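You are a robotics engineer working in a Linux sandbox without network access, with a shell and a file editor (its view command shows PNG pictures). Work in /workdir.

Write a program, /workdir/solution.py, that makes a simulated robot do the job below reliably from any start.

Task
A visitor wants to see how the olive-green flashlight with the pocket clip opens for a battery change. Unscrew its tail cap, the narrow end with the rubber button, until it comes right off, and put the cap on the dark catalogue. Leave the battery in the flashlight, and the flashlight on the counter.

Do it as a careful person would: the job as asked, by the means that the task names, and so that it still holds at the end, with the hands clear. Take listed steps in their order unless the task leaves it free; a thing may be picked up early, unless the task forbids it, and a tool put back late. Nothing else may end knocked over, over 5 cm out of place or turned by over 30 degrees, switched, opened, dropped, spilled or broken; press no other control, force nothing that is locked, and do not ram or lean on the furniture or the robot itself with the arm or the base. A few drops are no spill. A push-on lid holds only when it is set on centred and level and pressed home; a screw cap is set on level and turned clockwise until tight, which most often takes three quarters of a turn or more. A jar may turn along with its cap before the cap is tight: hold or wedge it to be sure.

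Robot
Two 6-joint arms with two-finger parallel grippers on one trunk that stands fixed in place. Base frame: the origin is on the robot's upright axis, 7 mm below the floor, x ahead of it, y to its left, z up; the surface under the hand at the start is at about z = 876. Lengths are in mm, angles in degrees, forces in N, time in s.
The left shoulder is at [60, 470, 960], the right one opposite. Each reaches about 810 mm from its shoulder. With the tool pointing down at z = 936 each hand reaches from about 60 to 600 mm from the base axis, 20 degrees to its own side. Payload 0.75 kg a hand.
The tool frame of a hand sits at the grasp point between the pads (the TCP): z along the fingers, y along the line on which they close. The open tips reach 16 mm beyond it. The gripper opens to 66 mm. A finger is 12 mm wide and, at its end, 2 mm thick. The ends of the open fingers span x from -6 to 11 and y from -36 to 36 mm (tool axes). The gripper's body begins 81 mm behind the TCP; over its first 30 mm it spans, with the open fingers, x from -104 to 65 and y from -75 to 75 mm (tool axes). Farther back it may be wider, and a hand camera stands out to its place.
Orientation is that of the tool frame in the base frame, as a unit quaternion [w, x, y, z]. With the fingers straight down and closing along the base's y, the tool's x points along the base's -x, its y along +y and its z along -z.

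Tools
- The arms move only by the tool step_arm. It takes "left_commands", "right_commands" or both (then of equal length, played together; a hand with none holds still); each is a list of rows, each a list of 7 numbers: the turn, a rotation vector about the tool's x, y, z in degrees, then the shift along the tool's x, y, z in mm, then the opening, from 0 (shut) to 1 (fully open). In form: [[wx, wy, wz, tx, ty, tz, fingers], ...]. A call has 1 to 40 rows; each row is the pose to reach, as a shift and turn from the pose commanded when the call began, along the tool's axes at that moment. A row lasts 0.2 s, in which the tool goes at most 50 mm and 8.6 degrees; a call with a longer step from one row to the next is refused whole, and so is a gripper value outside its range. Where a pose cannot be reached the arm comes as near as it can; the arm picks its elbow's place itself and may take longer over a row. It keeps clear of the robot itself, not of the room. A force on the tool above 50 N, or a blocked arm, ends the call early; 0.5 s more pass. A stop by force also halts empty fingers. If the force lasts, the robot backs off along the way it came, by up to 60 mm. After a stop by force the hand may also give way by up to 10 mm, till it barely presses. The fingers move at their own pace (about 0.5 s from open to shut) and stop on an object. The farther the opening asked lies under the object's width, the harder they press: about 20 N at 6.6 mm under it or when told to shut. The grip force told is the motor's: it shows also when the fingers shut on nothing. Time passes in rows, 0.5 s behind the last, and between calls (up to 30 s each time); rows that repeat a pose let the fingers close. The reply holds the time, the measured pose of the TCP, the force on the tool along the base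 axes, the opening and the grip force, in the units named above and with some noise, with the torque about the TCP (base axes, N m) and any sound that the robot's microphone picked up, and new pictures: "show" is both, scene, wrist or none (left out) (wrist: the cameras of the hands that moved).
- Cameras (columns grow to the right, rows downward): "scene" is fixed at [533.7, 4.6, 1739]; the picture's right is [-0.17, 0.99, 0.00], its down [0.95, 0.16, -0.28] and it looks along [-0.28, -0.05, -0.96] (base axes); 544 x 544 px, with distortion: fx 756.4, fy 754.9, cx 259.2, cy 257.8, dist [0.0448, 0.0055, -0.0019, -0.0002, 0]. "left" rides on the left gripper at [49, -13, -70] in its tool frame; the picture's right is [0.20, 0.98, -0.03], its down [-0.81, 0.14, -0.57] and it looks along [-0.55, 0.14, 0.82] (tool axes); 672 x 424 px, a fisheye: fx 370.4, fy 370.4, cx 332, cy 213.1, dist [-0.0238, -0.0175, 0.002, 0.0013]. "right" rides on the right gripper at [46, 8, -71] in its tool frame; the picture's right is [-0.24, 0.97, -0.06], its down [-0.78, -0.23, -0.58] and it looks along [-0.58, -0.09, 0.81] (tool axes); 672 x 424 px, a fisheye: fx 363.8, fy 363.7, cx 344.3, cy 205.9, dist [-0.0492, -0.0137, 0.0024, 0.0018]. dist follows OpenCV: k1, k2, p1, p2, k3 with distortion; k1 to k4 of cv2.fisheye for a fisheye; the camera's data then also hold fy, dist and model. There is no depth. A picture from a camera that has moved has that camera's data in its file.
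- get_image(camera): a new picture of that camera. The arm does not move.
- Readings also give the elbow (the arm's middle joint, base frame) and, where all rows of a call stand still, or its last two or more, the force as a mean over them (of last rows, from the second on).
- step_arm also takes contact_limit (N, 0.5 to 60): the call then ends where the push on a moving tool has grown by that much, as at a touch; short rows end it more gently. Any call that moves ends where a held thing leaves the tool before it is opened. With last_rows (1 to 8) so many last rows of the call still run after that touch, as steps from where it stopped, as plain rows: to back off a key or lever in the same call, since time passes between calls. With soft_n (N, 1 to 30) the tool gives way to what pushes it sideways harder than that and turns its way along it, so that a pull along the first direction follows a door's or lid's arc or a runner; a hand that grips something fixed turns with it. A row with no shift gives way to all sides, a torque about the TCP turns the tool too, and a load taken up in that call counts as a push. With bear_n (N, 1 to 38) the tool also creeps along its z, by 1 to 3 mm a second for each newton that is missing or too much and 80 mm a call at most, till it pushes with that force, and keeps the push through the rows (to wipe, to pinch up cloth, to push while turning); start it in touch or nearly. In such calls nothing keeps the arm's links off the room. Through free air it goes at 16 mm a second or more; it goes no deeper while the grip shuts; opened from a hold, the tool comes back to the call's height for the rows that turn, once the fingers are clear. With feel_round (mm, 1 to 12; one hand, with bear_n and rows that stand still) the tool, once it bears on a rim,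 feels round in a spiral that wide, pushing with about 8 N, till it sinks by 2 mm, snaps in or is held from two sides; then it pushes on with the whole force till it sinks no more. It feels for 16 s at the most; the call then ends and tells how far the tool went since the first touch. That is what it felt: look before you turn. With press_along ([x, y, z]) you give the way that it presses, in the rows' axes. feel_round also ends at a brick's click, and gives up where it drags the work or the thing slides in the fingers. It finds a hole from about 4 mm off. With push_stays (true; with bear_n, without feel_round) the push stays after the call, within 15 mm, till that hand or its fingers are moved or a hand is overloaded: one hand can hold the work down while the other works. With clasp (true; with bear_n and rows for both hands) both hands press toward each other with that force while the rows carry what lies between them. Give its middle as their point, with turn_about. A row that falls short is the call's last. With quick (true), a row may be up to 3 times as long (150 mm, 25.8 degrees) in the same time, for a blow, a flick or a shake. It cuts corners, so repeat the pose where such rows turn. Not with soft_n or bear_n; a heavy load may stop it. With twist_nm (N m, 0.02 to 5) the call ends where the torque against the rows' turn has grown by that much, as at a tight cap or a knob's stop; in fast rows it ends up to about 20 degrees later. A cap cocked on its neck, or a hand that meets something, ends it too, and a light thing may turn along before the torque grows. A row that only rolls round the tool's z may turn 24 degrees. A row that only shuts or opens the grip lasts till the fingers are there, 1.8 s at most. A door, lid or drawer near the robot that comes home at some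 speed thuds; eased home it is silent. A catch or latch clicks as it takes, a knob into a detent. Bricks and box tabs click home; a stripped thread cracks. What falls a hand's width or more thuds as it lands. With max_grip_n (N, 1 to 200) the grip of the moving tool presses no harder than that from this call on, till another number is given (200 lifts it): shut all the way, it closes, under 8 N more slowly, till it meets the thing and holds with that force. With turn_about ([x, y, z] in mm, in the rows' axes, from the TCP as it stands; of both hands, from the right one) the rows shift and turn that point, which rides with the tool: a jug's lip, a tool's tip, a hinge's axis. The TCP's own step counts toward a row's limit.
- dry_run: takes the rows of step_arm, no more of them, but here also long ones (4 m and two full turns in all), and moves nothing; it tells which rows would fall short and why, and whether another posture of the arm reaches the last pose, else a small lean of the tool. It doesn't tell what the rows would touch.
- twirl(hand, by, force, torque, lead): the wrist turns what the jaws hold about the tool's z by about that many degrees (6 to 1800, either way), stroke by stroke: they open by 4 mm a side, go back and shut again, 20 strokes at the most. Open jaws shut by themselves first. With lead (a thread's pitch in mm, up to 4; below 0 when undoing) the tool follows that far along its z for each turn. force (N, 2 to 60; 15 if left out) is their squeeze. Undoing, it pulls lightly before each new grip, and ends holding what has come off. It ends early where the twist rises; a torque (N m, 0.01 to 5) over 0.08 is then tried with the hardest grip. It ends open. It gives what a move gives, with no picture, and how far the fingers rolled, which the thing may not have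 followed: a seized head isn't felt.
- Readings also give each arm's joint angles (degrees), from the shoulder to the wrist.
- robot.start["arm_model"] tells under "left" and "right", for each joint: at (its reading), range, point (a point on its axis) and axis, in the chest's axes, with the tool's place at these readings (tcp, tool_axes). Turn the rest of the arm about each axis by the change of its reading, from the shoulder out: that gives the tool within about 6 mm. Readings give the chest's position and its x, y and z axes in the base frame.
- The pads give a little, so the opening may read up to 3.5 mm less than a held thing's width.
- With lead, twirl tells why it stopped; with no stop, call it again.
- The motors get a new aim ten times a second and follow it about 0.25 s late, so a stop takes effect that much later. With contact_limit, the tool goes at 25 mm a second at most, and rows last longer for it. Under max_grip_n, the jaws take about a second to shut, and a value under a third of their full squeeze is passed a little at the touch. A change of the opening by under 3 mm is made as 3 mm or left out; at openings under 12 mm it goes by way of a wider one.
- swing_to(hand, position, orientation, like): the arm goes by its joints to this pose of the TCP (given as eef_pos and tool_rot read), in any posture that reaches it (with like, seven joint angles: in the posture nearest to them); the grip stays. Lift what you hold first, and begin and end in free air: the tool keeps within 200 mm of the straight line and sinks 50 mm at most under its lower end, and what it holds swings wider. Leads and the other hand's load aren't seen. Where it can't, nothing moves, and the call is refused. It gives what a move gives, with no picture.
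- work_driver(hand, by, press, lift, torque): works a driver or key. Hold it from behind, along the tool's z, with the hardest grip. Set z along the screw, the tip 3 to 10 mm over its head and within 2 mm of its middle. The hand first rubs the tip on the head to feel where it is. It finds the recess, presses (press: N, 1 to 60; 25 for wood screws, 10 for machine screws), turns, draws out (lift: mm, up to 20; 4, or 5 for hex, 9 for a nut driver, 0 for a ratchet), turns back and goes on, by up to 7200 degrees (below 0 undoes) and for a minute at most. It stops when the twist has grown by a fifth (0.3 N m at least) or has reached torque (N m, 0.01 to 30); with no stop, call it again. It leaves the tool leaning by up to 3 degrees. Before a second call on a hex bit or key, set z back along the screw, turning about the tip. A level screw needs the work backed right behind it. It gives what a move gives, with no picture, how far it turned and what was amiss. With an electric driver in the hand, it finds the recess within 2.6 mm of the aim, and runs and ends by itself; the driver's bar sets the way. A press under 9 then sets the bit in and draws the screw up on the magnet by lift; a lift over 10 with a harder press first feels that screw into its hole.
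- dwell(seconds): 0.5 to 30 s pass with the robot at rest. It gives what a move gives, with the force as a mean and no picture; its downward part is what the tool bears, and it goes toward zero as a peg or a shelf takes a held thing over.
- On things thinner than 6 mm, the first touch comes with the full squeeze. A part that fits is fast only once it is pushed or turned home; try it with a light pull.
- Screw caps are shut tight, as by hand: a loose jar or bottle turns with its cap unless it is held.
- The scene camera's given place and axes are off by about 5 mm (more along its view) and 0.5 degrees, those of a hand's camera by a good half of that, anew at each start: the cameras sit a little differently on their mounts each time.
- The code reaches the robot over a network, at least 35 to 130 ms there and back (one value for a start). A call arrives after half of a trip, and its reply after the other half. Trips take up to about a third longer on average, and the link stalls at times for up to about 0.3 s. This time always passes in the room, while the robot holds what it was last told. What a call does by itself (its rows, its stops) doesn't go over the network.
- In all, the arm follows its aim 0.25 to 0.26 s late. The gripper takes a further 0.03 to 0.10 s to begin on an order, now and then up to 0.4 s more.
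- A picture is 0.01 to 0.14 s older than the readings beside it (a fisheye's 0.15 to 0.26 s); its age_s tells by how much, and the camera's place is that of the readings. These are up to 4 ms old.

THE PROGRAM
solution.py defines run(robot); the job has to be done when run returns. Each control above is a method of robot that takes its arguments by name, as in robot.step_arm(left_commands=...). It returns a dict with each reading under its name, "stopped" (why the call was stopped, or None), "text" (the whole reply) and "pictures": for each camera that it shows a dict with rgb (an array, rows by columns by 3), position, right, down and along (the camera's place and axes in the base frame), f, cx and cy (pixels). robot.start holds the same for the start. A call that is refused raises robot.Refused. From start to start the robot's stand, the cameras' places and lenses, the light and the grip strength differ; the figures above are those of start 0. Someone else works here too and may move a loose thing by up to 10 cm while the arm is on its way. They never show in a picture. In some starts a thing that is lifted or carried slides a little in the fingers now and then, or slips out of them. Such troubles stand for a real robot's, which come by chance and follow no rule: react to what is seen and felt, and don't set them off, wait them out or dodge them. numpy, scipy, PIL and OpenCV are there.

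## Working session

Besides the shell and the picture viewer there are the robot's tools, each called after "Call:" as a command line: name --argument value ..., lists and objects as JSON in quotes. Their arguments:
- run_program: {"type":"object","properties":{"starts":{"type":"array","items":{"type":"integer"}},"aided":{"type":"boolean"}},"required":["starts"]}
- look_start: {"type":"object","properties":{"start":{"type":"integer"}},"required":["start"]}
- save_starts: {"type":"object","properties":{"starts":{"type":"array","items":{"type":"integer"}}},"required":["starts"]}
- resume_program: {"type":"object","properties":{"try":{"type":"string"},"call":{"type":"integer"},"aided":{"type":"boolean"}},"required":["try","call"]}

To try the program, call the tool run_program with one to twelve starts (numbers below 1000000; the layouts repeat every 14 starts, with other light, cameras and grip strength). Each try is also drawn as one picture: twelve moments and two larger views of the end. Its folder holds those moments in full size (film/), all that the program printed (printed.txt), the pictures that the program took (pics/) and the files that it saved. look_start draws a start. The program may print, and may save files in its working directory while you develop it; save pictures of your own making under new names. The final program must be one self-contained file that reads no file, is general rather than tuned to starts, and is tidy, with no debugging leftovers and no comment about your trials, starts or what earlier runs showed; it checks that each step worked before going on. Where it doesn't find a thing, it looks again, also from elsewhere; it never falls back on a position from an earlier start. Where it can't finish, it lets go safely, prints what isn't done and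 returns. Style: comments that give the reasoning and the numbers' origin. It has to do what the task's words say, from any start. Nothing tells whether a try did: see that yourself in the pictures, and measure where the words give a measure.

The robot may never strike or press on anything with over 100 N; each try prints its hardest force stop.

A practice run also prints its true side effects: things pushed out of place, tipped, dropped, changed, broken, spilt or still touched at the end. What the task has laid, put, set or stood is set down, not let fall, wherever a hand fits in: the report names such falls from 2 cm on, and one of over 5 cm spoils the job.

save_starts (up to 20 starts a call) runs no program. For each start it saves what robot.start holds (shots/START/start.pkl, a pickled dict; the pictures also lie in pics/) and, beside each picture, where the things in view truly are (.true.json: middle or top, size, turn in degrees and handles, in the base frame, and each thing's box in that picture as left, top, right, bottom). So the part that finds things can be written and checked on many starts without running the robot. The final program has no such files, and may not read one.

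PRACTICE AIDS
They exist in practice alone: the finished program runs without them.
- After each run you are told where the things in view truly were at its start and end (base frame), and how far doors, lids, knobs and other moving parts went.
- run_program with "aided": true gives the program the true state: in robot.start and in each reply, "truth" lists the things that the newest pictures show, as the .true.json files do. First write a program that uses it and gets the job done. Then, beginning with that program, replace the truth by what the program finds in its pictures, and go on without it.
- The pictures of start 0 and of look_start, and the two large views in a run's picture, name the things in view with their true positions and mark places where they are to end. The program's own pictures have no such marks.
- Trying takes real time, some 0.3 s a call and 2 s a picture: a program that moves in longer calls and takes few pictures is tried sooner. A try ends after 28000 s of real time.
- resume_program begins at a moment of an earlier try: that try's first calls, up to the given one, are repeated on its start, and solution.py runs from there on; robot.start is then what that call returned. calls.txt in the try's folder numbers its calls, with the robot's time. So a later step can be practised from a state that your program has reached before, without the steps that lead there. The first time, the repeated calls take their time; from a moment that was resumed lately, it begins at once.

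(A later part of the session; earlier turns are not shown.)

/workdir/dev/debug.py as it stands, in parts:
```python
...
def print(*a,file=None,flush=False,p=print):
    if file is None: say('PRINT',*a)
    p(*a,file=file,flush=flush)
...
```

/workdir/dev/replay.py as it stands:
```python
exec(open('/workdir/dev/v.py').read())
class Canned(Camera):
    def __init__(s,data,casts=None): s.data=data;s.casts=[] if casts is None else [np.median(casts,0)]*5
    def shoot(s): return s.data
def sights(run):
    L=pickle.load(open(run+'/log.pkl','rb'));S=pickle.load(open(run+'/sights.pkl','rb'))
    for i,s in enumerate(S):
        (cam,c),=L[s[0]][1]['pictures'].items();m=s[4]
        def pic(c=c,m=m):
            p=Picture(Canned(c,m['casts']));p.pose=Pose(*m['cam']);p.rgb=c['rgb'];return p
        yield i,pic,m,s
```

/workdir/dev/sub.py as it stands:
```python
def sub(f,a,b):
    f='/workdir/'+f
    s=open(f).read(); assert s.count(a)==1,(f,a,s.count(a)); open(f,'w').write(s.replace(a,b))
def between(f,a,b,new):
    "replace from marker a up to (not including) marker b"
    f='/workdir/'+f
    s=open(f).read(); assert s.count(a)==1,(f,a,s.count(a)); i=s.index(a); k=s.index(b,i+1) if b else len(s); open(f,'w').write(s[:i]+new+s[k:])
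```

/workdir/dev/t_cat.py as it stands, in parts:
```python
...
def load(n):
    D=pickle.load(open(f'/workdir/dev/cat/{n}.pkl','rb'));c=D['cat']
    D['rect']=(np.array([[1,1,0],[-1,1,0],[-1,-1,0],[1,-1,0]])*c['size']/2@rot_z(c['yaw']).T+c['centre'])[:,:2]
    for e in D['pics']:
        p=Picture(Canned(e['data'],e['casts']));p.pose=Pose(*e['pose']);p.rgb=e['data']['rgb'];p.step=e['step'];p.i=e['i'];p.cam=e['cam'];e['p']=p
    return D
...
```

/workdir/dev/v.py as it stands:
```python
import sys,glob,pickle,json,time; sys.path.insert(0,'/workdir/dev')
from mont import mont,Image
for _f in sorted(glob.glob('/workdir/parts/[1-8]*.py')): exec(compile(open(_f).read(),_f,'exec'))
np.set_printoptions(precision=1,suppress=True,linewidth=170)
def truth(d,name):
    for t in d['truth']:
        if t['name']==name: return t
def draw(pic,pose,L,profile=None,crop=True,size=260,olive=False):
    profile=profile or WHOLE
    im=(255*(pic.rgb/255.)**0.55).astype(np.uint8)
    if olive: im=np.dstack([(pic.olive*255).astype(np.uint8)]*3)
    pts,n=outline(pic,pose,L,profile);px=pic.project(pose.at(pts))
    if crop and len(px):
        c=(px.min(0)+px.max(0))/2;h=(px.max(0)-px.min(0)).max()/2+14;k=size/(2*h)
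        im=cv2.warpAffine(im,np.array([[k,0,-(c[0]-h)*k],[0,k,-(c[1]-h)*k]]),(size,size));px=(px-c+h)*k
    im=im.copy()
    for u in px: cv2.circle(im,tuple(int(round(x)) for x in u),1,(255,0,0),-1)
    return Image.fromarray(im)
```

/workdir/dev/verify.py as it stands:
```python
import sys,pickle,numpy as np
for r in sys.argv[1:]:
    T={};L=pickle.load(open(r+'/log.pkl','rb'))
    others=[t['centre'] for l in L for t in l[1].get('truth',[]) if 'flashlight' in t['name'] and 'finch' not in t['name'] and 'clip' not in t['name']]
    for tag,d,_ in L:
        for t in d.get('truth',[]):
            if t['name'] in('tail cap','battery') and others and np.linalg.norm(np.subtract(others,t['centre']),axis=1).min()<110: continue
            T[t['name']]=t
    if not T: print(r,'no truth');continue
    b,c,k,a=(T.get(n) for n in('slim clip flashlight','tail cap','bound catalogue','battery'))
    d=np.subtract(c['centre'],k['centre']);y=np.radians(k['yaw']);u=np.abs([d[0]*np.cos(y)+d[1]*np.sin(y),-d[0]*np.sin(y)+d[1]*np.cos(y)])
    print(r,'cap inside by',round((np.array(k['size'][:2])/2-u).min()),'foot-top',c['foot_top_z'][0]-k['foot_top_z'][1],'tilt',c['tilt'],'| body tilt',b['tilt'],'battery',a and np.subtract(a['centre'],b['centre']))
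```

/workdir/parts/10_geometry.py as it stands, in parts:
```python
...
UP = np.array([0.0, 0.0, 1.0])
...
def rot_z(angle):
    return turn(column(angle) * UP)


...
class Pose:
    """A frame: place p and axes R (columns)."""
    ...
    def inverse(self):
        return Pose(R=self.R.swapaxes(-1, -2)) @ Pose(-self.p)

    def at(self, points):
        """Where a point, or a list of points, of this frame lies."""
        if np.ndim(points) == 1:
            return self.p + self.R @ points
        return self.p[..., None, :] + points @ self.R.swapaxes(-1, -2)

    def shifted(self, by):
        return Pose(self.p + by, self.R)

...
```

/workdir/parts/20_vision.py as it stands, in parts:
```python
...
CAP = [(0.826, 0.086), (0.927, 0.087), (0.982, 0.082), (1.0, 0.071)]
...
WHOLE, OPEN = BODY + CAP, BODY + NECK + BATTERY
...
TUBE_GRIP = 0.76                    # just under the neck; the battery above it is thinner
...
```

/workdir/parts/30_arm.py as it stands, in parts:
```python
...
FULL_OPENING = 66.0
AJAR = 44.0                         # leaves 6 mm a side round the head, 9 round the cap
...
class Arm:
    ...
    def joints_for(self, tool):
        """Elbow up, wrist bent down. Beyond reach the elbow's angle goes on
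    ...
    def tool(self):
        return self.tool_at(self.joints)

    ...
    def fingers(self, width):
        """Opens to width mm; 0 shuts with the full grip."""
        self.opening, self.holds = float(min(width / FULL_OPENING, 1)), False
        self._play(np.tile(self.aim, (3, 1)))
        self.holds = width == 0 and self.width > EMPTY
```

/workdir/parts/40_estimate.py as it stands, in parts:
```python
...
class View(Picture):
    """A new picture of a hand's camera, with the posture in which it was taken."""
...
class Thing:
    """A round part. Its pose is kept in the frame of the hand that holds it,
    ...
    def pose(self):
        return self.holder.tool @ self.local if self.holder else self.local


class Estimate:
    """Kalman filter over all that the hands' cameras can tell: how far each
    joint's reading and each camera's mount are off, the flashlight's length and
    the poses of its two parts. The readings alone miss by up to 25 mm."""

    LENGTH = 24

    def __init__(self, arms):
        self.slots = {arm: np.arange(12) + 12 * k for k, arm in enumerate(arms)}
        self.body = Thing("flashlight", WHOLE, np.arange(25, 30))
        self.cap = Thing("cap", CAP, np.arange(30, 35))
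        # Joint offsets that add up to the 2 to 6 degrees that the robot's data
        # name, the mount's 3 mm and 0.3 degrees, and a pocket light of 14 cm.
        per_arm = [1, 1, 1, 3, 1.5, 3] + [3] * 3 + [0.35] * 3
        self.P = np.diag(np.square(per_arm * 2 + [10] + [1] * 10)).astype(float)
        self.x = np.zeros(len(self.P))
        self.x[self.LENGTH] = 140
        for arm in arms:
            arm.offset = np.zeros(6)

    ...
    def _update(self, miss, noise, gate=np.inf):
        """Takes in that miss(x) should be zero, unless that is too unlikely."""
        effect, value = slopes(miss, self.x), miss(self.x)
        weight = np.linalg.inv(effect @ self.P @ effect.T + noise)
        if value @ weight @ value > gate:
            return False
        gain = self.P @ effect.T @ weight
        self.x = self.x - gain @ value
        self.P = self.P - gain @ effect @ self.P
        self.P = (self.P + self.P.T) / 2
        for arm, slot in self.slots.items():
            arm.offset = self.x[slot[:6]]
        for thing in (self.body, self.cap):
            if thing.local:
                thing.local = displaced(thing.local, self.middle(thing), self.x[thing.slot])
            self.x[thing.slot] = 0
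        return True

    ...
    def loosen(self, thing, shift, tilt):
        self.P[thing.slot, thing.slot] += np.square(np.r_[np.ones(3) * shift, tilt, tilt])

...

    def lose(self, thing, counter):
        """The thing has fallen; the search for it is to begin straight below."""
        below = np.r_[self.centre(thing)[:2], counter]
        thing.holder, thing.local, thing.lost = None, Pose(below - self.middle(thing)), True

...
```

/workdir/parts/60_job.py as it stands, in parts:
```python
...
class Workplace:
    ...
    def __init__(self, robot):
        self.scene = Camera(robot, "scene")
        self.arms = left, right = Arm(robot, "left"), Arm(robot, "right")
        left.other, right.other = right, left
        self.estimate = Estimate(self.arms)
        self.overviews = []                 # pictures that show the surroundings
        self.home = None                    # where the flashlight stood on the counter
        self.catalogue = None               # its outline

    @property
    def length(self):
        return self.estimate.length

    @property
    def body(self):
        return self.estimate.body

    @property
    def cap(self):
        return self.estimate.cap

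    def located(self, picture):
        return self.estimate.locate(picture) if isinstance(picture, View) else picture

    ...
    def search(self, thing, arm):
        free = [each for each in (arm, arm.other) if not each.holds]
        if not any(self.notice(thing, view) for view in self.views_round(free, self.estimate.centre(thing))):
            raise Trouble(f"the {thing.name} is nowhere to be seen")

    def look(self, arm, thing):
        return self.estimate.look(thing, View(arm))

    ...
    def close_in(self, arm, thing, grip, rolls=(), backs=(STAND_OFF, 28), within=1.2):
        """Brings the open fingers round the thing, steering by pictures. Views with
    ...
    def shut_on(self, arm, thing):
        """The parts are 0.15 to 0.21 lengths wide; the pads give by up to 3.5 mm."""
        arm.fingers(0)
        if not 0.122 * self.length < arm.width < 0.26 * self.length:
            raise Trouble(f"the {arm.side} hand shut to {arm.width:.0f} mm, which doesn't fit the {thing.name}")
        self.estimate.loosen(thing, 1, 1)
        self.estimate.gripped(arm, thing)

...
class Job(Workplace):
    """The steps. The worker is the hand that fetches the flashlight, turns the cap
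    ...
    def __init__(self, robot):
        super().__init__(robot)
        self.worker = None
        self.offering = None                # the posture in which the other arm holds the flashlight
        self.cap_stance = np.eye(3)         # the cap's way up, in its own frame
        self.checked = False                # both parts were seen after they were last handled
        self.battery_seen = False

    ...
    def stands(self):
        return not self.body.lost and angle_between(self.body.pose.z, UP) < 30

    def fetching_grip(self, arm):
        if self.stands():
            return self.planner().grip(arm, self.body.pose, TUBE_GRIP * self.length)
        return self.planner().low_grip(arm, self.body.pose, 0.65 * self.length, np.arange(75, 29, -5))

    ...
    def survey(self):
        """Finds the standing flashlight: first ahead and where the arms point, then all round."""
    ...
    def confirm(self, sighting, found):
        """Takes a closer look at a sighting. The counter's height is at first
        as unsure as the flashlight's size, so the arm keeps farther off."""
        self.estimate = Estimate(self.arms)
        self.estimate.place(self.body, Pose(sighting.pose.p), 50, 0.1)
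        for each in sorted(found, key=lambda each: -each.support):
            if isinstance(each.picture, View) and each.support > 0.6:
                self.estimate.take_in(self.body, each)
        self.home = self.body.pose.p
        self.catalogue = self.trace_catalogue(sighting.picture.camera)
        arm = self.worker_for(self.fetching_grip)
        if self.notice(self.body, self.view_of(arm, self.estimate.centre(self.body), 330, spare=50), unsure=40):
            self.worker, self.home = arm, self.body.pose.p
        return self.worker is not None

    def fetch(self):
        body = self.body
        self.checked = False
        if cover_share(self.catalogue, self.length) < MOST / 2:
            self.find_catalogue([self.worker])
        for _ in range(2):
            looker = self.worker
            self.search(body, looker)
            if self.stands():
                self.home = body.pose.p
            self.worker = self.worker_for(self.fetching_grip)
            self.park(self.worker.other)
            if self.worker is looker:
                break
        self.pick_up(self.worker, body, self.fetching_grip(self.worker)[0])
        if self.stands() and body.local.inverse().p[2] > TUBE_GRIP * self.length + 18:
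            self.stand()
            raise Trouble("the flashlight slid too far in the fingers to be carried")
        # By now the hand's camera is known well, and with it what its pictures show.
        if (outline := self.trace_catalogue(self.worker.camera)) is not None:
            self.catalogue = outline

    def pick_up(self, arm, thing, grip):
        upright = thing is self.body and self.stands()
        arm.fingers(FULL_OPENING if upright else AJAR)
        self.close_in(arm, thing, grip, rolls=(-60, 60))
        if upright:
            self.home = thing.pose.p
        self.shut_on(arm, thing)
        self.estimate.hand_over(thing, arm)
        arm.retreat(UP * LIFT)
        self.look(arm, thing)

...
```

```bash
cd /workdir && f(){ grep -vE 'creep|SEARCH' runs/028_start$1/dbg.txt | sed -n "$2" | cut -c1-125; }; echo == 35; f 35 '/MOVE/,/TAKE_BACK/p' | grep -vE 'settle|fingers . [46]'; grep -A14 SET_DOWN runs/028_start35/dbg.txt | head -16; echo == 19; f 19 '/MOVE/,/PASS_ON/p' | head -8
```

```text
== 35
[25 45s] ** MOVE
[27 53s]  go r [487 15 996] q [44 37 56 19 51 -30]
[29 56s]   see#2 r fla ok0 0.82/0.83 inn [23 -12 6 0 -1] L 137.0 tilt 0 err [-9 17 -18] 0
[31 60s]   see#3 r fla NO0 0.08/0.18 inn [-1 2 1 1 1] L 137.0 tilt 0 err [-5 -8 21] 90
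[33 63s]   see#4 r fla NO0 0.01/0.15 inn [1 0 1 0 0] L 137.0 tilt 0 err [-5 -8 21] 90
[33 63s] PRINT Mishap: the flashlight is not where it was.
[33 63s] RECOVER
[39 72s] FETCH
[40 76s]  go r [445 -21 1030] q [55 22 75 -22 46 -78]
[41 76s]   see#5 r fla NO0 0.04/0.33 inn [-7 4 -2 1 1] L 137.0 tilt 0 err [-5 -8 21] 90
[41 76s]   notice flashlight True [514 58 855] [0 -1 0]
[41 76s]  landing l [523 -109 872] cost 205.4 lean 24
[41 76s]  landing r [513 -144 874] cost 1.2 lean 0
[43 86s]  go r [503 3 924] q [42 48 45 17 63 129]
[45 89s]   see#6 r fla ok0 0.84/0.88 inn [6 -4 1 1 -1] L 137.4 tilt 87 err [2 10 -19] 90
[47 92s]   see#7 r fla ok0 0.80/0.80 inn [-4 -5 -1 0 1] L 137.3 tilt 87 err [-2 6 -17] 90
[50 95s]   see#8 r fla ok0 0.97/0.79 inn [-1 0 -1 -1 1] L 137.0 tilt 88 err [-3 6 -17] 90
[60 108s]   fingers r 0 -> 20.1 F [4.6 1.1 28.4]
[62 112s]   see#9 r fla ok0 0.94/0.82 inn [0 1 0 -1 4] L 137.1 tilt 86 err [-5 3 -19] 90
[62 112s]   trace right 0 [493 -146] 0.92
[62 112s] PASS_ON
[62 112s]  meeting [435 -55 964] tilt 20 lean 85
[64 124s]  go r [419 -98 1032] q [25 21 93 77 70 -125]
[65 124s]   see#10 r fla ok1 0.74/0.72 inn [1 -2 0 -1 9] L 137.0 tilt 15 err [-16 15 -6] 17
[66 133s]  go l [469 18 983] q [30 49 54 75 80 -111]
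[68 134s]   see#11 l fla ok0 0.47/0.66 inn [7 -24 -11 0 1] L 136.4 tilt 15 err [-6 2 -9] 17
[71 138s]   see#12 l fla ok1 0.42/0.59 inn [-1 -8 0 -2 -4] L 136.4 tilt 16 err [-1 -1 -6] 17
[74 142s]   see#13 l fla NO0 0.34/0.45 inn [1 3 1 -1 -1] L 136.4 tilt 16 err [-1 -1 -5] 17
[74 142s] PRINT Mishap: the left hand can't reach that far.
[74 142s] RECOVER
[76 145s]   fingers r 0 -> 20.1 F [0.8 0.4 3.5]
[80 150s] PASS_ON
[80 150s]  meeting [433 -54 964] tilt 20 lean 85
[81 156s]  go l [346 365 1404] q [20 -17 51 0 89 0]
[82 158s]  go r [421 -90 1036] q [25 26 91 86 76 -130]
[83 158s]   see#14 r fla ok1 0.70/0.73 inn [-1 1 1 0 3] L 136.4 tilt 18 err [-1 0 -2] 19
[84 164s]  go l [468 31 1013] q [29 45 52 67 82 -98]
[86 167s]   see#15 l fla ok1 0.77/0.74 inn [3 -8 7 -1 -2] L 136.3 tilt 19 err [1 -1 0] 19
[88 170s]   see#16 l fla ok1 0.53/0.70 inn [-1 -4 -4 -2 -3] L 136.2 tilt 19 err [4 -2 1] 19
[90 173s]   see#17 l fla ok0 0.50/0.68 inn [-1 -1 0 0 -1] L 136.3 tilt 20 err [5 -2 1] 19
[92 175s]   see#18 l fla ok0 0.43/0.56 inn [2 4 0 -1 -1] L 135.6 tilt 20 err [5 -1 2] 19
[94 178s]   fingers l 0 -> 24.4 F [-2.6 3.3 2.5]
[99 184s]   see#19 r fla ok0 0.72/0.83 inn [-2 2 -1 0 1] L 135.5 tilt 20 err [4 -1 1] 19
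[99 184s] UNSCREW
[100 193s]  go r [397 -106 1140] q [46 18 53 3 90 145]
[102 200s]   see#20 r fla ok0 0.89/0.96 inn [7 -9 -12 0 2] L 134.5 tilt 20 err [5 -1 2] 19
[104 205s]   see#21 r fla ok0 0.83/0.85 inn [8 1 -2 -1 0] L 134.4 tilt 20 err [6 0 1] 19
[106 209s]   see#22 r fla ok0 0.89/0.99 inn [2 -2 -5 0 0] L 134.3 tilt 20 err [6 -1 1] 19
[108 212s]   see#23 r fla ok0 0.85/0.93 inn [1 -1 -4 0 0] L 134.2 tilt 20 err [6 -1 1] 19
[112 218s]   fingers r 0 -> 21.8 F [13.3 14.6 8.2]
[119 241s]   see#24 r fla ok0 0.75/0.97 inn [0 -1 -1 0 0] L 134.2 tilt 21 err [6 -1 0] 20
[122 245s]   fingers r 0 -> 21.8 F [6.5 8.1 -0.5]
[129 269s]   see#25 r fla ok0 0.76/0.98 inn [0 0 0 0 0] L 134.2 tilt 21 err [5 -1 0] 20
[134 276s]   fingers r 0 -> 21.8 F [2.4 3.6 -1.5]
[136 286s]  landing r [513 -150 876] cost 1.3 lean 0
[139 289s]   see#26 r fla ok0 0.72/0.91 inn [-2 1 -1 0 -1] L 134.2 tilt 21 err [6 0 0] 20
[139 289s] LAY_CAP
[139 289s]  landing r [513 -150 876] cost 1.3 lean 0
[140 295s]  go l [672 252 972] q [4 55 41 65 74 -92]
[141 298s]  go r [557 -165 991] q [23 39 48 27 80 -128]
[142 298s]   trace right 12 [506 -129] 0.58
[142 298s]   trace right 0 [517 -134] 1.06
[142 298s]   see#27 r cap ok0 0.85/0.65 inn [0 0 1 0 0] L 134.2 tilt 30 err [4 -1 1] 29
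[142 298s]  landing r [505 -136 876] cost 1.1 lean 1
[143 302s]  go r [504 -136 915] q [37 46 46 -1 88 -133]
[144 302s]   see#28 r cap ok0 0.91/0.73 inn [0 0 0 0 0] L 134.2 tilt 1 err [3 -2 -1] 1
[144 302s]   cover_round True 37 [504.9 -135.9 854]
[144 302s] SET_DOWN
[156 318s]   see#29 r cap ok0 0.88/0.91 inn [0 0 -2 0 0] L 134.1 tilt 1 err [5 -2 -2] 0
[156 318s] TAKE_BACK
[144 302s] SET_DOWN
[146 304s]   settle r [0.8 0.6 -0.8] q [37 46 49 0 85 -133]
[148 307s]   creep [505.2 -134 889.4] [1.9 2.5 6.2] 21.8
[149 308s]   creep [505.8 -133.4 889.3] [12.6 9.9 12.5] 21.8
[150 309s]   creep [506.2 -133.2 889.3] [12.8 10 15.3] 21.8
[151 310s]   creep [506.6 -133 889.3] [11.7 8.3 15.2] 21.8
[153 313s]   fingers r 44 -> 43.9 F [0.7 0.4 0.1]
[155 318s]   fingers r 66 -> 65.7 F [6.3 5 2.4]
[156 318s]   see#29 r cap ok0 0.88/0.91 inn [0 0 -2 0 0] L 134.1 tilt 1 err [5 -2 -2] 0
[156 318s] TAKE_BACK
[157 324s]  go r [348 -364 1402] q [20 -16 50 0 90 0]
[158 329s]  go l [436 -61 978] q [39 54 40 65 74 -92]
[158 329s]  grip r cost 1.8 lean 35 az 142
[159 333s]  go r [426 -130 1101] q [27 14 77 46 75 -103]
[161 335s]   see#30 r fla ok0 0.71/0.87 inn [-1 3 1 0 -1] L 134.1 tilt 21 err [7 1 0] 20
--
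== 19
[29 51s] ** MOVE
[30 53s]   fingers r 66 -> 66.0 F [4.3 -8.4 10.5]
[30 53s] PRINT Mishap: no clear way for the right arm.
[30 53s] RECOVER
[31 55s]   fingers l 66 -> 66.0 F [1.8 -1.8 -1.6]
[32 56s]   fingers r 66 -> 66.0 F [4.2 -8.7 10.4]
[32 56s] FETCH
[33 59s]  go r [105 -738 1177] q [-116 -29 110 53 91 108]
```

```bash
cd /workdir && f(){ grep -vE 'creep|SEARCH' runs/028_start$1/dbg.txt | sed -n "$2" | cut -c1-125; }; echo == 18; f 18 '/DROP/,$p' | grep -vE 'landing|fingers . [46]|fla ok' | head -62;  echo == 28; f 28 '/MOVE/,/TAKE_BACK/p'; echo == 20; f 20 '/DROP/,$p' | grep -v fingers;  python dev/verify.py runs/028*
```

```text
== 18
[104 229s] ** DROP [563.9 579.6 1090.8] [0.2 0.3 -0.9]
[106 233s] PRINT Mishap: the left hand has lost what it held.
[106 233s] RECOVER
[107 235s]   fingers l 0 -> 0.0 F [4.7 0.9 4.2]
[108 236s]   fingers r 0 -> 27.0 F [1 2.2 3.1]
[112 244s] TAKE_BACK
[112 244s]  grip l cost 0.2 lean 10 az 128
[113 250s]  go l [245 203 1250] q [48 -27 90 13 73 -35]
[116 254s]   settle l [1.3 -0.3 1.6] q [50 -24 94 11 66 -33]
[118 256s]   settle l [-0.3 0.3 0.3] q [52 -22 96 10 61 -33]
[119 258s]   fingers l 0 -> 26.6 F [-2.4 4.2 0.8]
[125 264s] STAND
[126 269s]  go r [344 -365 1402] q [20 -17 50 0 90 0]
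[127 276s]  go l [432 762 1142] q [-37 22 43 -1 106 7]
[128 276s] SET_DOWN
[131 281s]   settle l [0.1 -0.4 -1] q [-38 21 48 -1 102 7]
[143 297s] CHECK
[144 299s]  go l [399 698 1211] q [-29 11 47 -11 111 13]
[145 299s]   notice flashlight True [431 762 1065] [0 0 1]
[146 303s]  go l [502 601 1137] q [-22 19 51 12 103 -15]
[147 303s]   notice cap True [437 757 1006] [1 -0.1 0]
[147 303s]   trace left 12 [573 614] 0.87
[147 303s]   trace left 0 [573 614] 0.87
[147 303s] FETCH_CAP
[148 307s]  go l [384 718 1150] q [-38 3 71 1 93 0]
[149 307s]   see#29 l cap ok0 0.43/0.92 inn [-4 12 -11 0 1] L 149.9 tilt 91
[149 307s]   notice cap True [435 768 995] [1 -0.1 0]
[150 309s] PRINT Mishap: no clear way for the left arm.
[150 309s] RECOVER
[156 319s] CHECK
[157 321s]  go l [367 716 1206] q [-42 1 62 7 100 18]
[158 321s]   notice flashlight True [429 761 1067] [0 0 1]
[159 324s]  go l [398 712 1143] q [-33 6 68 -5 95 24]
[160 324s]   see#31 l cap ok0 0.38/0.95 inn [-3 -3 7 -2 2] L 150.3 tilt 91
[160 324s]   notice cap True [433 767 996] [1 -0.1 0]
[160 324s]   trace left 15 [600 662] 0.48
[161 326s]  go l [399 711 1142] q [-33 6 68 -5 95 28]
[162 326s]   trace left 15 [605 662] 0.49
[163 329s]  go l [306 655 1247] q [-46 -16 74 14 99 46]
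[164 329s]   trace left 15 [605 662] 0.49
[165 332s]  go l [509 700 1177] q [-31 18 47 9 90 60]
[166 332s]   trace left 15 [597 659] 0.56
[167 336s]  go l [428 809 1172] q [-37 21 42 -14 96 67]
[168 336s]   trace left 15 [597 659] 0.56
[169 339s]  go l [313 674 1183] q [-30 -4 72 -16 111 81]
[170 339s]   trace left 15 [597 659] 0.56
[171 342s]  go l [390 501 1185] q [3 -7 75 -14 103 77]
[172 342s]   trace left 15 [572 616] 0.80
[172 342s]   trace left 0 [572 616] 0.80
[172 342s] FETCH_CAP
[173 346s]  go l [413 701 1144] q [-30 7 66 -7 95 54]
[174 346s]   see#32 l cap ok1 0.48/0.93 inn [0 -3 2 7 -1] L 150.6 tilt 90
[174 346s]   notice cap True [432 767 997] [1 -0.1 0]
[176 352s]  go l [431 758 1071] q [-35 20 62 -6 94 -44]
[178 353s]   see#33 l cap ok2 0.32/0.85 inn [-2 -7 5 -9 -1] L 150.7 tilt 90
[183 361s] !! step_arm stopped in row 4 (left hand): the force on the tool passed its limit at 50 N (the readings are from af
[184 362s] PRINT Mishap: the left arm stopped (stopped in row 4 (left hand): the force on the tool passed its limit at 50 N (
[184 362s] RECOVER
[190 372s] CHECK
[191 375s]  go l [387 690 1193] q [-21 -1 71 -26 94 -45]
[192 375s]   notice flashlight True [428 760 1066] [0 0 1]
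[193 378s]  go l [369 719 1146] q [-37 -2 77 -4 88 -28]
== 28
[96 208s] ** MOVE CAT
[96 208s] LAY_CAP
[96 208s]  landing r [424 -312 907] cost 1.2 lean 0
[97 214s]  go r [336 -344 1029] q [12 -8 108 20 86 -52]
[98 214s]   trace right 11 [378 -275] 0.07
[98 214s]   trace right 0 [407 -308] 0.88
[98 214s]   see#20 r cap ok0 0.76/0.61 inn [0 0 0 0 0] L 127.9 tilt 20 err [-2 3 0] 20
[98 214s]  landing r [383 -307 907] cost 1.3 lean 0
[99 217s]  go r [384 -306 948] q [27 5 106 0 69 2]
[100 217s]   see#21 r cap ok0 0.79/0.73 inn [0 0 0 0 0] L 127.9 tilt 0 err [-1 2 0] 0
[100 217s]   cover_round False 30 [383 -307.1 887.4]
[101 220s]  go r [352 -335 1034] q [5 -8 110 33 82 -31]
[102 220s]   trace right 12
[103 224s]  go r [381 -484 1125] q [-6 -11 90 5 94 -38]
[104 224s]   trace right 12 [439 -230] 0.92
[104 224s]   trace right 0 [439 -230] 0.92
[104 224s]   see#22 r cap ok0 0.77/0.73 inn [0 -1 0 0 0] L 127.9 tilt 9 err [-1 3 0] 8
[104 224s]  landing r [464 -237 907] cost 2.4 lean 6
[105 228s]  go r [463 -237 945] q [30 20 85 0 70 -14]
[106 228s]   see#23 r cap ok0 0.80/0.65 inn [0 1 0 0 0] L 127.9 tilt 6 err [-1 2 0] 5
[106 228s]   cover_round True 33 [466 -237.1 887.4]
[106 228s] SET_DOWN
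[107 230s]   settle r [-0.3 -1.5 -0.6] q [30 21 87 0 67 -14]
[118 242s]   fingers r 44 -> 43.6 F [-8.2 -5.2 -2.1]
[120 245s]   fingers r 66 -> 65.6 F [3.5 2 -6.9]
[121 245s]   see#24 r cap ok0 0.84/0.57 inn [1 1 1 1 -6] L 127.9 tilt 2 err [-2 2 0] 0
[121 245s] TAKE_BACK
== 20
[138 268s] ** DROP [535.9 490.5 1148.8] [0.2 0 -1]
[140 272s] PRINT Mishap: the left hand has lost what it held.
[140 272s] RECOVER
[146 280s] CHECK
[147 283s]  go l [491 530 1147] q [-13 16 52 11 108 -30]
[148 283s]   notice flashlight True [521 493 1073] [0 0 1]
[149 286s]  go l [446 354 1166] q [17 2 69 0 95 -27]
[150 286s]   see#28 l cap ok0 0.82/0.67 inn [-2 -4 1 0 1] L 146.7 tilt 0 err [-2 -6 8] 0
[150 286s]   notice cap True [507 319 1025] [0 0 1]
[150 286s]   trace left 12 [505 303] 0.90
[150 286s]   trace left 0 [505 303] 0.90
[150 286s] WITHDRAW
[151 289s]  go l [355 381 1406] q [17 -15 49 0 90 0]
[151 289s] PRINT Done.
[151 289s] real 424 cpu 23
runs/028_start14 cap inside by 64 foot-top 0.0 tilt 0 | body tilt 0 battery [-1.  0. 36.]
runs/028_start15 cap inside by 65 foot-top 0.0 tilt 0 | body tilt 0 battery [-1.  1. 36.]
runs/028_start16 cap inside by -302 foot-top 218.0 tilt 18 | body tilt 92 battery None
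runs/028_start18 cap inside by 44 foot-top 0.0 tilt 0 | body tilt 0 battery [ 0.  0. 41.]
runs/028_start19 cap inside by 79 foot-top 0.0 tilt 0 | body tilt 0 battery [ 0.  0. 41.]
runs/028_start20 cap inside by 75 foot-top 0.0 tilt 0 | body tilt 0 battery [ 0.  0. 41.]
runs/028_start28 cap inside by 48 foot-top 0.0 tilt 0 | body tilt 0 battery [ 0.  0. 36.]
runs/028_start35 cap inside by 57 foot-top 0.0 tilt 0 | body tilt 0 battery [ 0. -1. 36.]
```

```bash
cd /workdir && cp -r parts dev/parts_028 && python - <<'E'
exec(open('dev/sub.py').read())
J='parts/60_job.py';P='parts/50_plan.py';S='parts/40_estimate.py'
sub(S,'''    joint's reading and each camera's mount are off, the flashlight's length and
    the poses of its two parts. The readings alone miss by up to 25 mm."""''','''    joint's reading and each camera's mount are off, the flashlight's length, the
    poses of its two parts and where it stood. The readings alone miss by up to 25 mm."""''')
sub(S,'''        self.cap = Thing("cap", CAP, np.arange(30, 35))
''','''        self.cap = Thing("cap", CAP, np.arange(30, 35))
        self.home = Thing("flashlight's place", WHOLE, np.arange(35, 40))
''')
sub(S,"[10] + [1] * 10","[10] + [1] * 15")
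sub(S,'''        for thing in (self.body, self.cap):
            if thing.local:''','''        for thing in (self.body, self.cap, self.home):
            if thing.local:''')
sub(S,'''    def lose(self''','''    def mark_home(self):
        """Copies the standing flashlight's state, so that what is learnt later corrects its place too."""
        self.home.local = self.body.local
        self.P[self.home.slot, :] = self.P[self.body.slot, :]
        self.P[:, self.home.slot] = self.P[:, self.body.slot]

    def lose(self''')
sub(J,'''        self.home = None                    # where the flashlight stood on the counter
''','')
sub(J,'''    def located(self''','''    @property
    def home(self):
        """Where the flashlight stood on the counter."""
        return self.estimate.home.pose.p

    def located(self''')
sub(J,'''        self.home = self.body.pose.p
        self.catalogue =''','''        self.estimate.mark_home()
        self.catalogue =''')
sub(J,'''            self.worker, self.home = arm, self.body.pose.p
''','''            self.worker = arm
            self.estimate.mark_home()
''')
sub(J,'''            if self.stands():
                self.home = body.pose.p
''','''            self.note_home()
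''')
sub(J,'''        upright = thing is self.body and self.stands()
        arm.fingers(FULL_OPENING if upright else AJAR)
        self.close_in(arm, thing, grip, rolls=(-60, 60))
        if upright:
            self.home = thing.pose.p
        self.shut_on(arm, thing)
''','''        arm.fingers(FULL_OPENING if thing is self.body and self.stands() else AJAR)
        self.close_in(arm, thing, grip, rolls=(-60, 60))
        self.note_home()
        self.handled = True
        self.shut_on(arm, thing)
''')
sub(J,'''    def fetch(self):''','''    def note_home(self):
        """Till the robot takes the flashlight, its place is wherever it has been stood."""
        if self.stands() and not self.handled:
            self.estimate.mark_home()

    def fetch(self):''')
sub(J,'''        self.checked = False                # both''','''        self.handled = False
        self.checked = False                # both''')
E
cat > dev/t_move.py <<'E'
exec(open('/workdir/dev/replay.py').read())
import re,copy
class R:
    class Refused(Exception): pass
    def __init__(s,n): s.start=pickle.load(open(f'/workdir/shots/{n}/start.pkl','rb'))
    def swing_to(s,**k): return s.start
    def get_image(s,camera): return s.next
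def raw(c): return Pose(c['position'],Rotation.from_matrix(np.array([c['right'],c['down'],c['along']],float).T).as_matrix())
res={}
for run in sys.argv[1:]:
    n=run.split('start')[1];r=R(n);j=Job(r);L=pickle.load(open(run+'/log.pkl','rb'));txt=open(run+'/dbg.txt').read()
    nc=int(re.search(r'\[(\d+) \d+s\] CONFIRM',txt)[1]);ng=int(re.search(r'\[(\d+) \d+s\] +fingers . 0 ',txt)[1])
    arms={a.side:a for a in j.arms};mount={s:a.tool.inverse()@raw(r.start['pictures'][s]) for s,a in arms.items()}
    V=[]
    for k,d,_ in L:
        if int(k)>ng: break
        (cam,c),=d['pictures'].items();r.next=d
        if cam=='scene': scene=d;continue
        a=arms[cam];a.reading=a.joints_for(raw(c)@mount[cam].inverse());V.append((int(k),View(a)))
    b=[t for l in L for t in l[1]['truth'] if t['name']=='slim clip flashlight'][0]
    Lf=pickle.load(open(run+'/sights.pkl','rb'))[-1][4]['length']
    rest=[v for k,v in V if k>nc];r.next=scene
    j.sweep=lambda a,w:[v for k,v in V if k<=nc and v.arm is a]
    j.worker_for=lambda g:rest[0].arm;j.view_of=lambda *a,**k:None;j.notice=lambda *a,**k:True;j.trace_catalogue=lambda *a:None
    j.survey();e=j.estimate;x0,P0,l0=e.x.copy(),e.P.copy(),e.body.local;a=rest[0].arm;out=[]
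    for name,loose,move in(('base',0,None),('loose',25,None),('m0',25,0),('m2',25,2)):
        e.x,e.P,e.body.local=x0.copy(),P0.copy(),l0;ok=0;prev=a.reading=V[0][1].reading
        for i,v in enumerate(rest):
            a.reading=v.reading;a.travel=np.abs(prev-v.reading)[:5].max();prev=v.reading
            if i==move: e.body.local=e.body.local.shifted(rot_z(int(n)*77.)@[35,0,0])
            if i<3: e.loosen(e.body,[loose,loose,0],0)
            ok+=e.look(e.body,v)
        g=(a.tool.inverse()@e.body.pose).at(UP*TUBE_GRIP*e.length)
        if name=='base': g0=g
        row=np.r_[g-g0,e.length-Lf,e.body.pose.p[2]-b['foot_top_z'][0],len(rest)-ok];res.setdefault(name,[]).append(row)
for k,v in res.items(): print(k,'rms (grip xyz, L, z, missed)',np.sqrt(np.mean(np.square(v),0)),'max',np.abs(v).max(0))
E
time python dev/t_move.py runs/025* runs/027*
```

```text
base rms (grip xyz, L, z, missed) [0.  0.  0.  1.9 7.1 0. ] max [ 0.   0.   0.   4.4 15.4  0. ]
loose rms (grip xyz, L, z, missed) [ 0.3  0.3  2.6  2.8 10.7  0. ] max [ 0.7  0.6  4.7  5.2 16.6  0. ]
m0 rms (grip xyz, L, z, missed) [ 0.3  0.3  2.5  2.8 10.6  0. ] max [ 0.7  0.7  4.5  4.9 17.1  0. ]
m2 rms (grip xyz, L, z, missed) [ 0.3  0.3  2.9  3.  11.1  0. ] max [ 0.6  0.8  5.3  5.  20.7  0. ]
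real	3m6.614s
user	3m5.389s
sys	0m0.767s
```

```bash
cd /workdir && ls -la parts dev && wc -l parts/*
```

```text
dev:
total 5500
drwxr-xr-x 4 agent agent    4096 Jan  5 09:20 .
drwxr-xr-x 8 agent agent    4096 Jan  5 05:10 ..
-rwxr-xr-x 1 agent agent     181 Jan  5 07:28 build.sh
drwxr-xr-x 2 agent agent    4096 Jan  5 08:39 cat
-rw-r--r-- 1 agent agent    2359 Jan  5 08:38 cat_data.py
-rw-r--r-- 1 agent agent    4673 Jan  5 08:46 debug.py
-rw-r--r-- 1 agent agent     877 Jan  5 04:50 e1.py
-rw-r--r-- 1 agent agent     114 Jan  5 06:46 e10.py
-rw-r--r-- 1 agent agent     938 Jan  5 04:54 e2.py
-rw-r--r-- 1 agent agent    1707 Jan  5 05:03 e3.py
-rw-r--r-- 1 agent agent     699 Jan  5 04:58 e4.py
-rw-r--r-- 1 agent agent    1567 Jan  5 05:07 e5.py
-rw-r--r-- 1 agent agent     808 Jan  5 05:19 e6.py
-rw-r--r-- 1 agent agent     550 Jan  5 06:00 e7.py
-rw-r--r-- 1 agent agent    1120 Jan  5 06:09 e8.py
-rw-r--r-- 1 agent agent    1328 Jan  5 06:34 e9.py
-rw-r--r-- 1 agent agent  202051 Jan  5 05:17 fits.pkl
-rw-r--r-- 1 agent agent   77052 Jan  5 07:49 good1.py
-rw-r--r-- 1 agent agent   77562 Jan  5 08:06 good2.py
-rw-r--r-- 1 agent agent    1756 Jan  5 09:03 hack.py
-rw-r--r-- 1 agent agent     335 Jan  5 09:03 hackbuild.py
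-rw-r--r-- 1 agent agent 1198463 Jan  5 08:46 m0.png
-rw-r--r-- 1 agent agent 1519897 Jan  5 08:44 m1.png
-rw-r--r-- 1 agent agent 2331668 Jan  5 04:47 m2.png
-rw-r--r-- 1 agent agent    5666 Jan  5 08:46 mock.py
-rw-r--r-- 1 agent agent     683 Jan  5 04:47 mont.py
-rw-r--r-- 1 agent agent     478 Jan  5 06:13 ol.py
-rw-r--r-- 1 agent agent     598 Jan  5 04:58 olive.py
drwxr-xr-x 2 agent agent    4096 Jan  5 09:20 parts_028
-rw-r--r-- 1 agent agent     854 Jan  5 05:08 rect.py
-rw-r--r-- 1 agent agent     890 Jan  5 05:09 rect2.py
-rw-r--r-- 1 agent agent     529 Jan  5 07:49 replay.py
-rw-r--r-- 1 agent agent     444 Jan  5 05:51 show.py
-rw-r--r-- 1 agent agent     837 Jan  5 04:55 showlog.py
-rw-r--r-- 1 agent agent     866 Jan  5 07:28 sights.py
-rwxr-xr-x 1 agent agent     295 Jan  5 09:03 steps.sh
-rw-r--r-- 1 agent agent     379 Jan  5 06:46 sub.py
-rwxr-xr-x 1 agent agent     239 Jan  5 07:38 sum.sh
-rw-r--r-- 1 agent agent    1372 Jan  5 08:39 t_cat.py
-rw-r--r-- 1 agent agent     761 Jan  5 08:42 t_cat2.py
-rw-r--r-- 1 agent agent    1153 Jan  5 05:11 t_col.py
-rw-r--r-- 1 agent agent     952 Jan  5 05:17 t_err.py
-rw-r--r-- 1 agent agent    1743 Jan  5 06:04 t_find.py
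-rw-r--r-- 1 agent agent     730 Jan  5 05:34 t_fit.py
-rw-r--r-- 1 agent agent     850 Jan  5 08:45 t_glare.py
-rw-r--r-- 1 agent agent    2316 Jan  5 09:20 t_move.py
-rw-r--r-- 1 agent agent    1899 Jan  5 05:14 t_prof.py
-rw-r--r-- 1 agent agent     844 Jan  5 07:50 t_replay.py
-rw-r--r-- 1 agent agent     649 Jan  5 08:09 t_slide.py
-rw-r--r-- 1 agent agent     952 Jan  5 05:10 v.py
-rw-r--r-- 1 agent agent     970 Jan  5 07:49 verify.py
-rw-r--r-- 1 agent agent    8798 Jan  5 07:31 worlds.pkl
-rw-r--r-- 1 agent agent    5255 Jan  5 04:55 xlib.py

parts:
total 100
drwxr-xr-x 2 agent agent  4096 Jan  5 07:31 .
drwxr-xr-x 8 agent agent  4096 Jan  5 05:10 ..
-rw-r--r-- 1 agent agent  3714 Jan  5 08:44 10_geometry.py
-rw-r--r-- 1 agent agent 15091 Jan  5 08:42 20_vision.py
-rw-r--r-- 1 agent agent  6688 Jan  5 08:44 25_find.py
-rw-r--r-- 1 agent agent 10028 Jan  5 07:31 30_arm.py
-rw-r--r-- 1 agent agent  7902 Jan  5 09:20 40_estimate.py
-rw-r--r-- 1 agent agent 12322 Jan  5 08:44 50_plan.py
-rw-r--r-- 1 agent agent 25368 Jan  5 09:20 60_job.py
  134 parts/10_geometry.py
  282 parts/20_vision.py
  130 parts/25_find.py
  195 parts/30_arm.py
  179 parts/40_estimate.py
  212 parts/50_plan.py
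  549 parts/60_job.py
 1681 total
```

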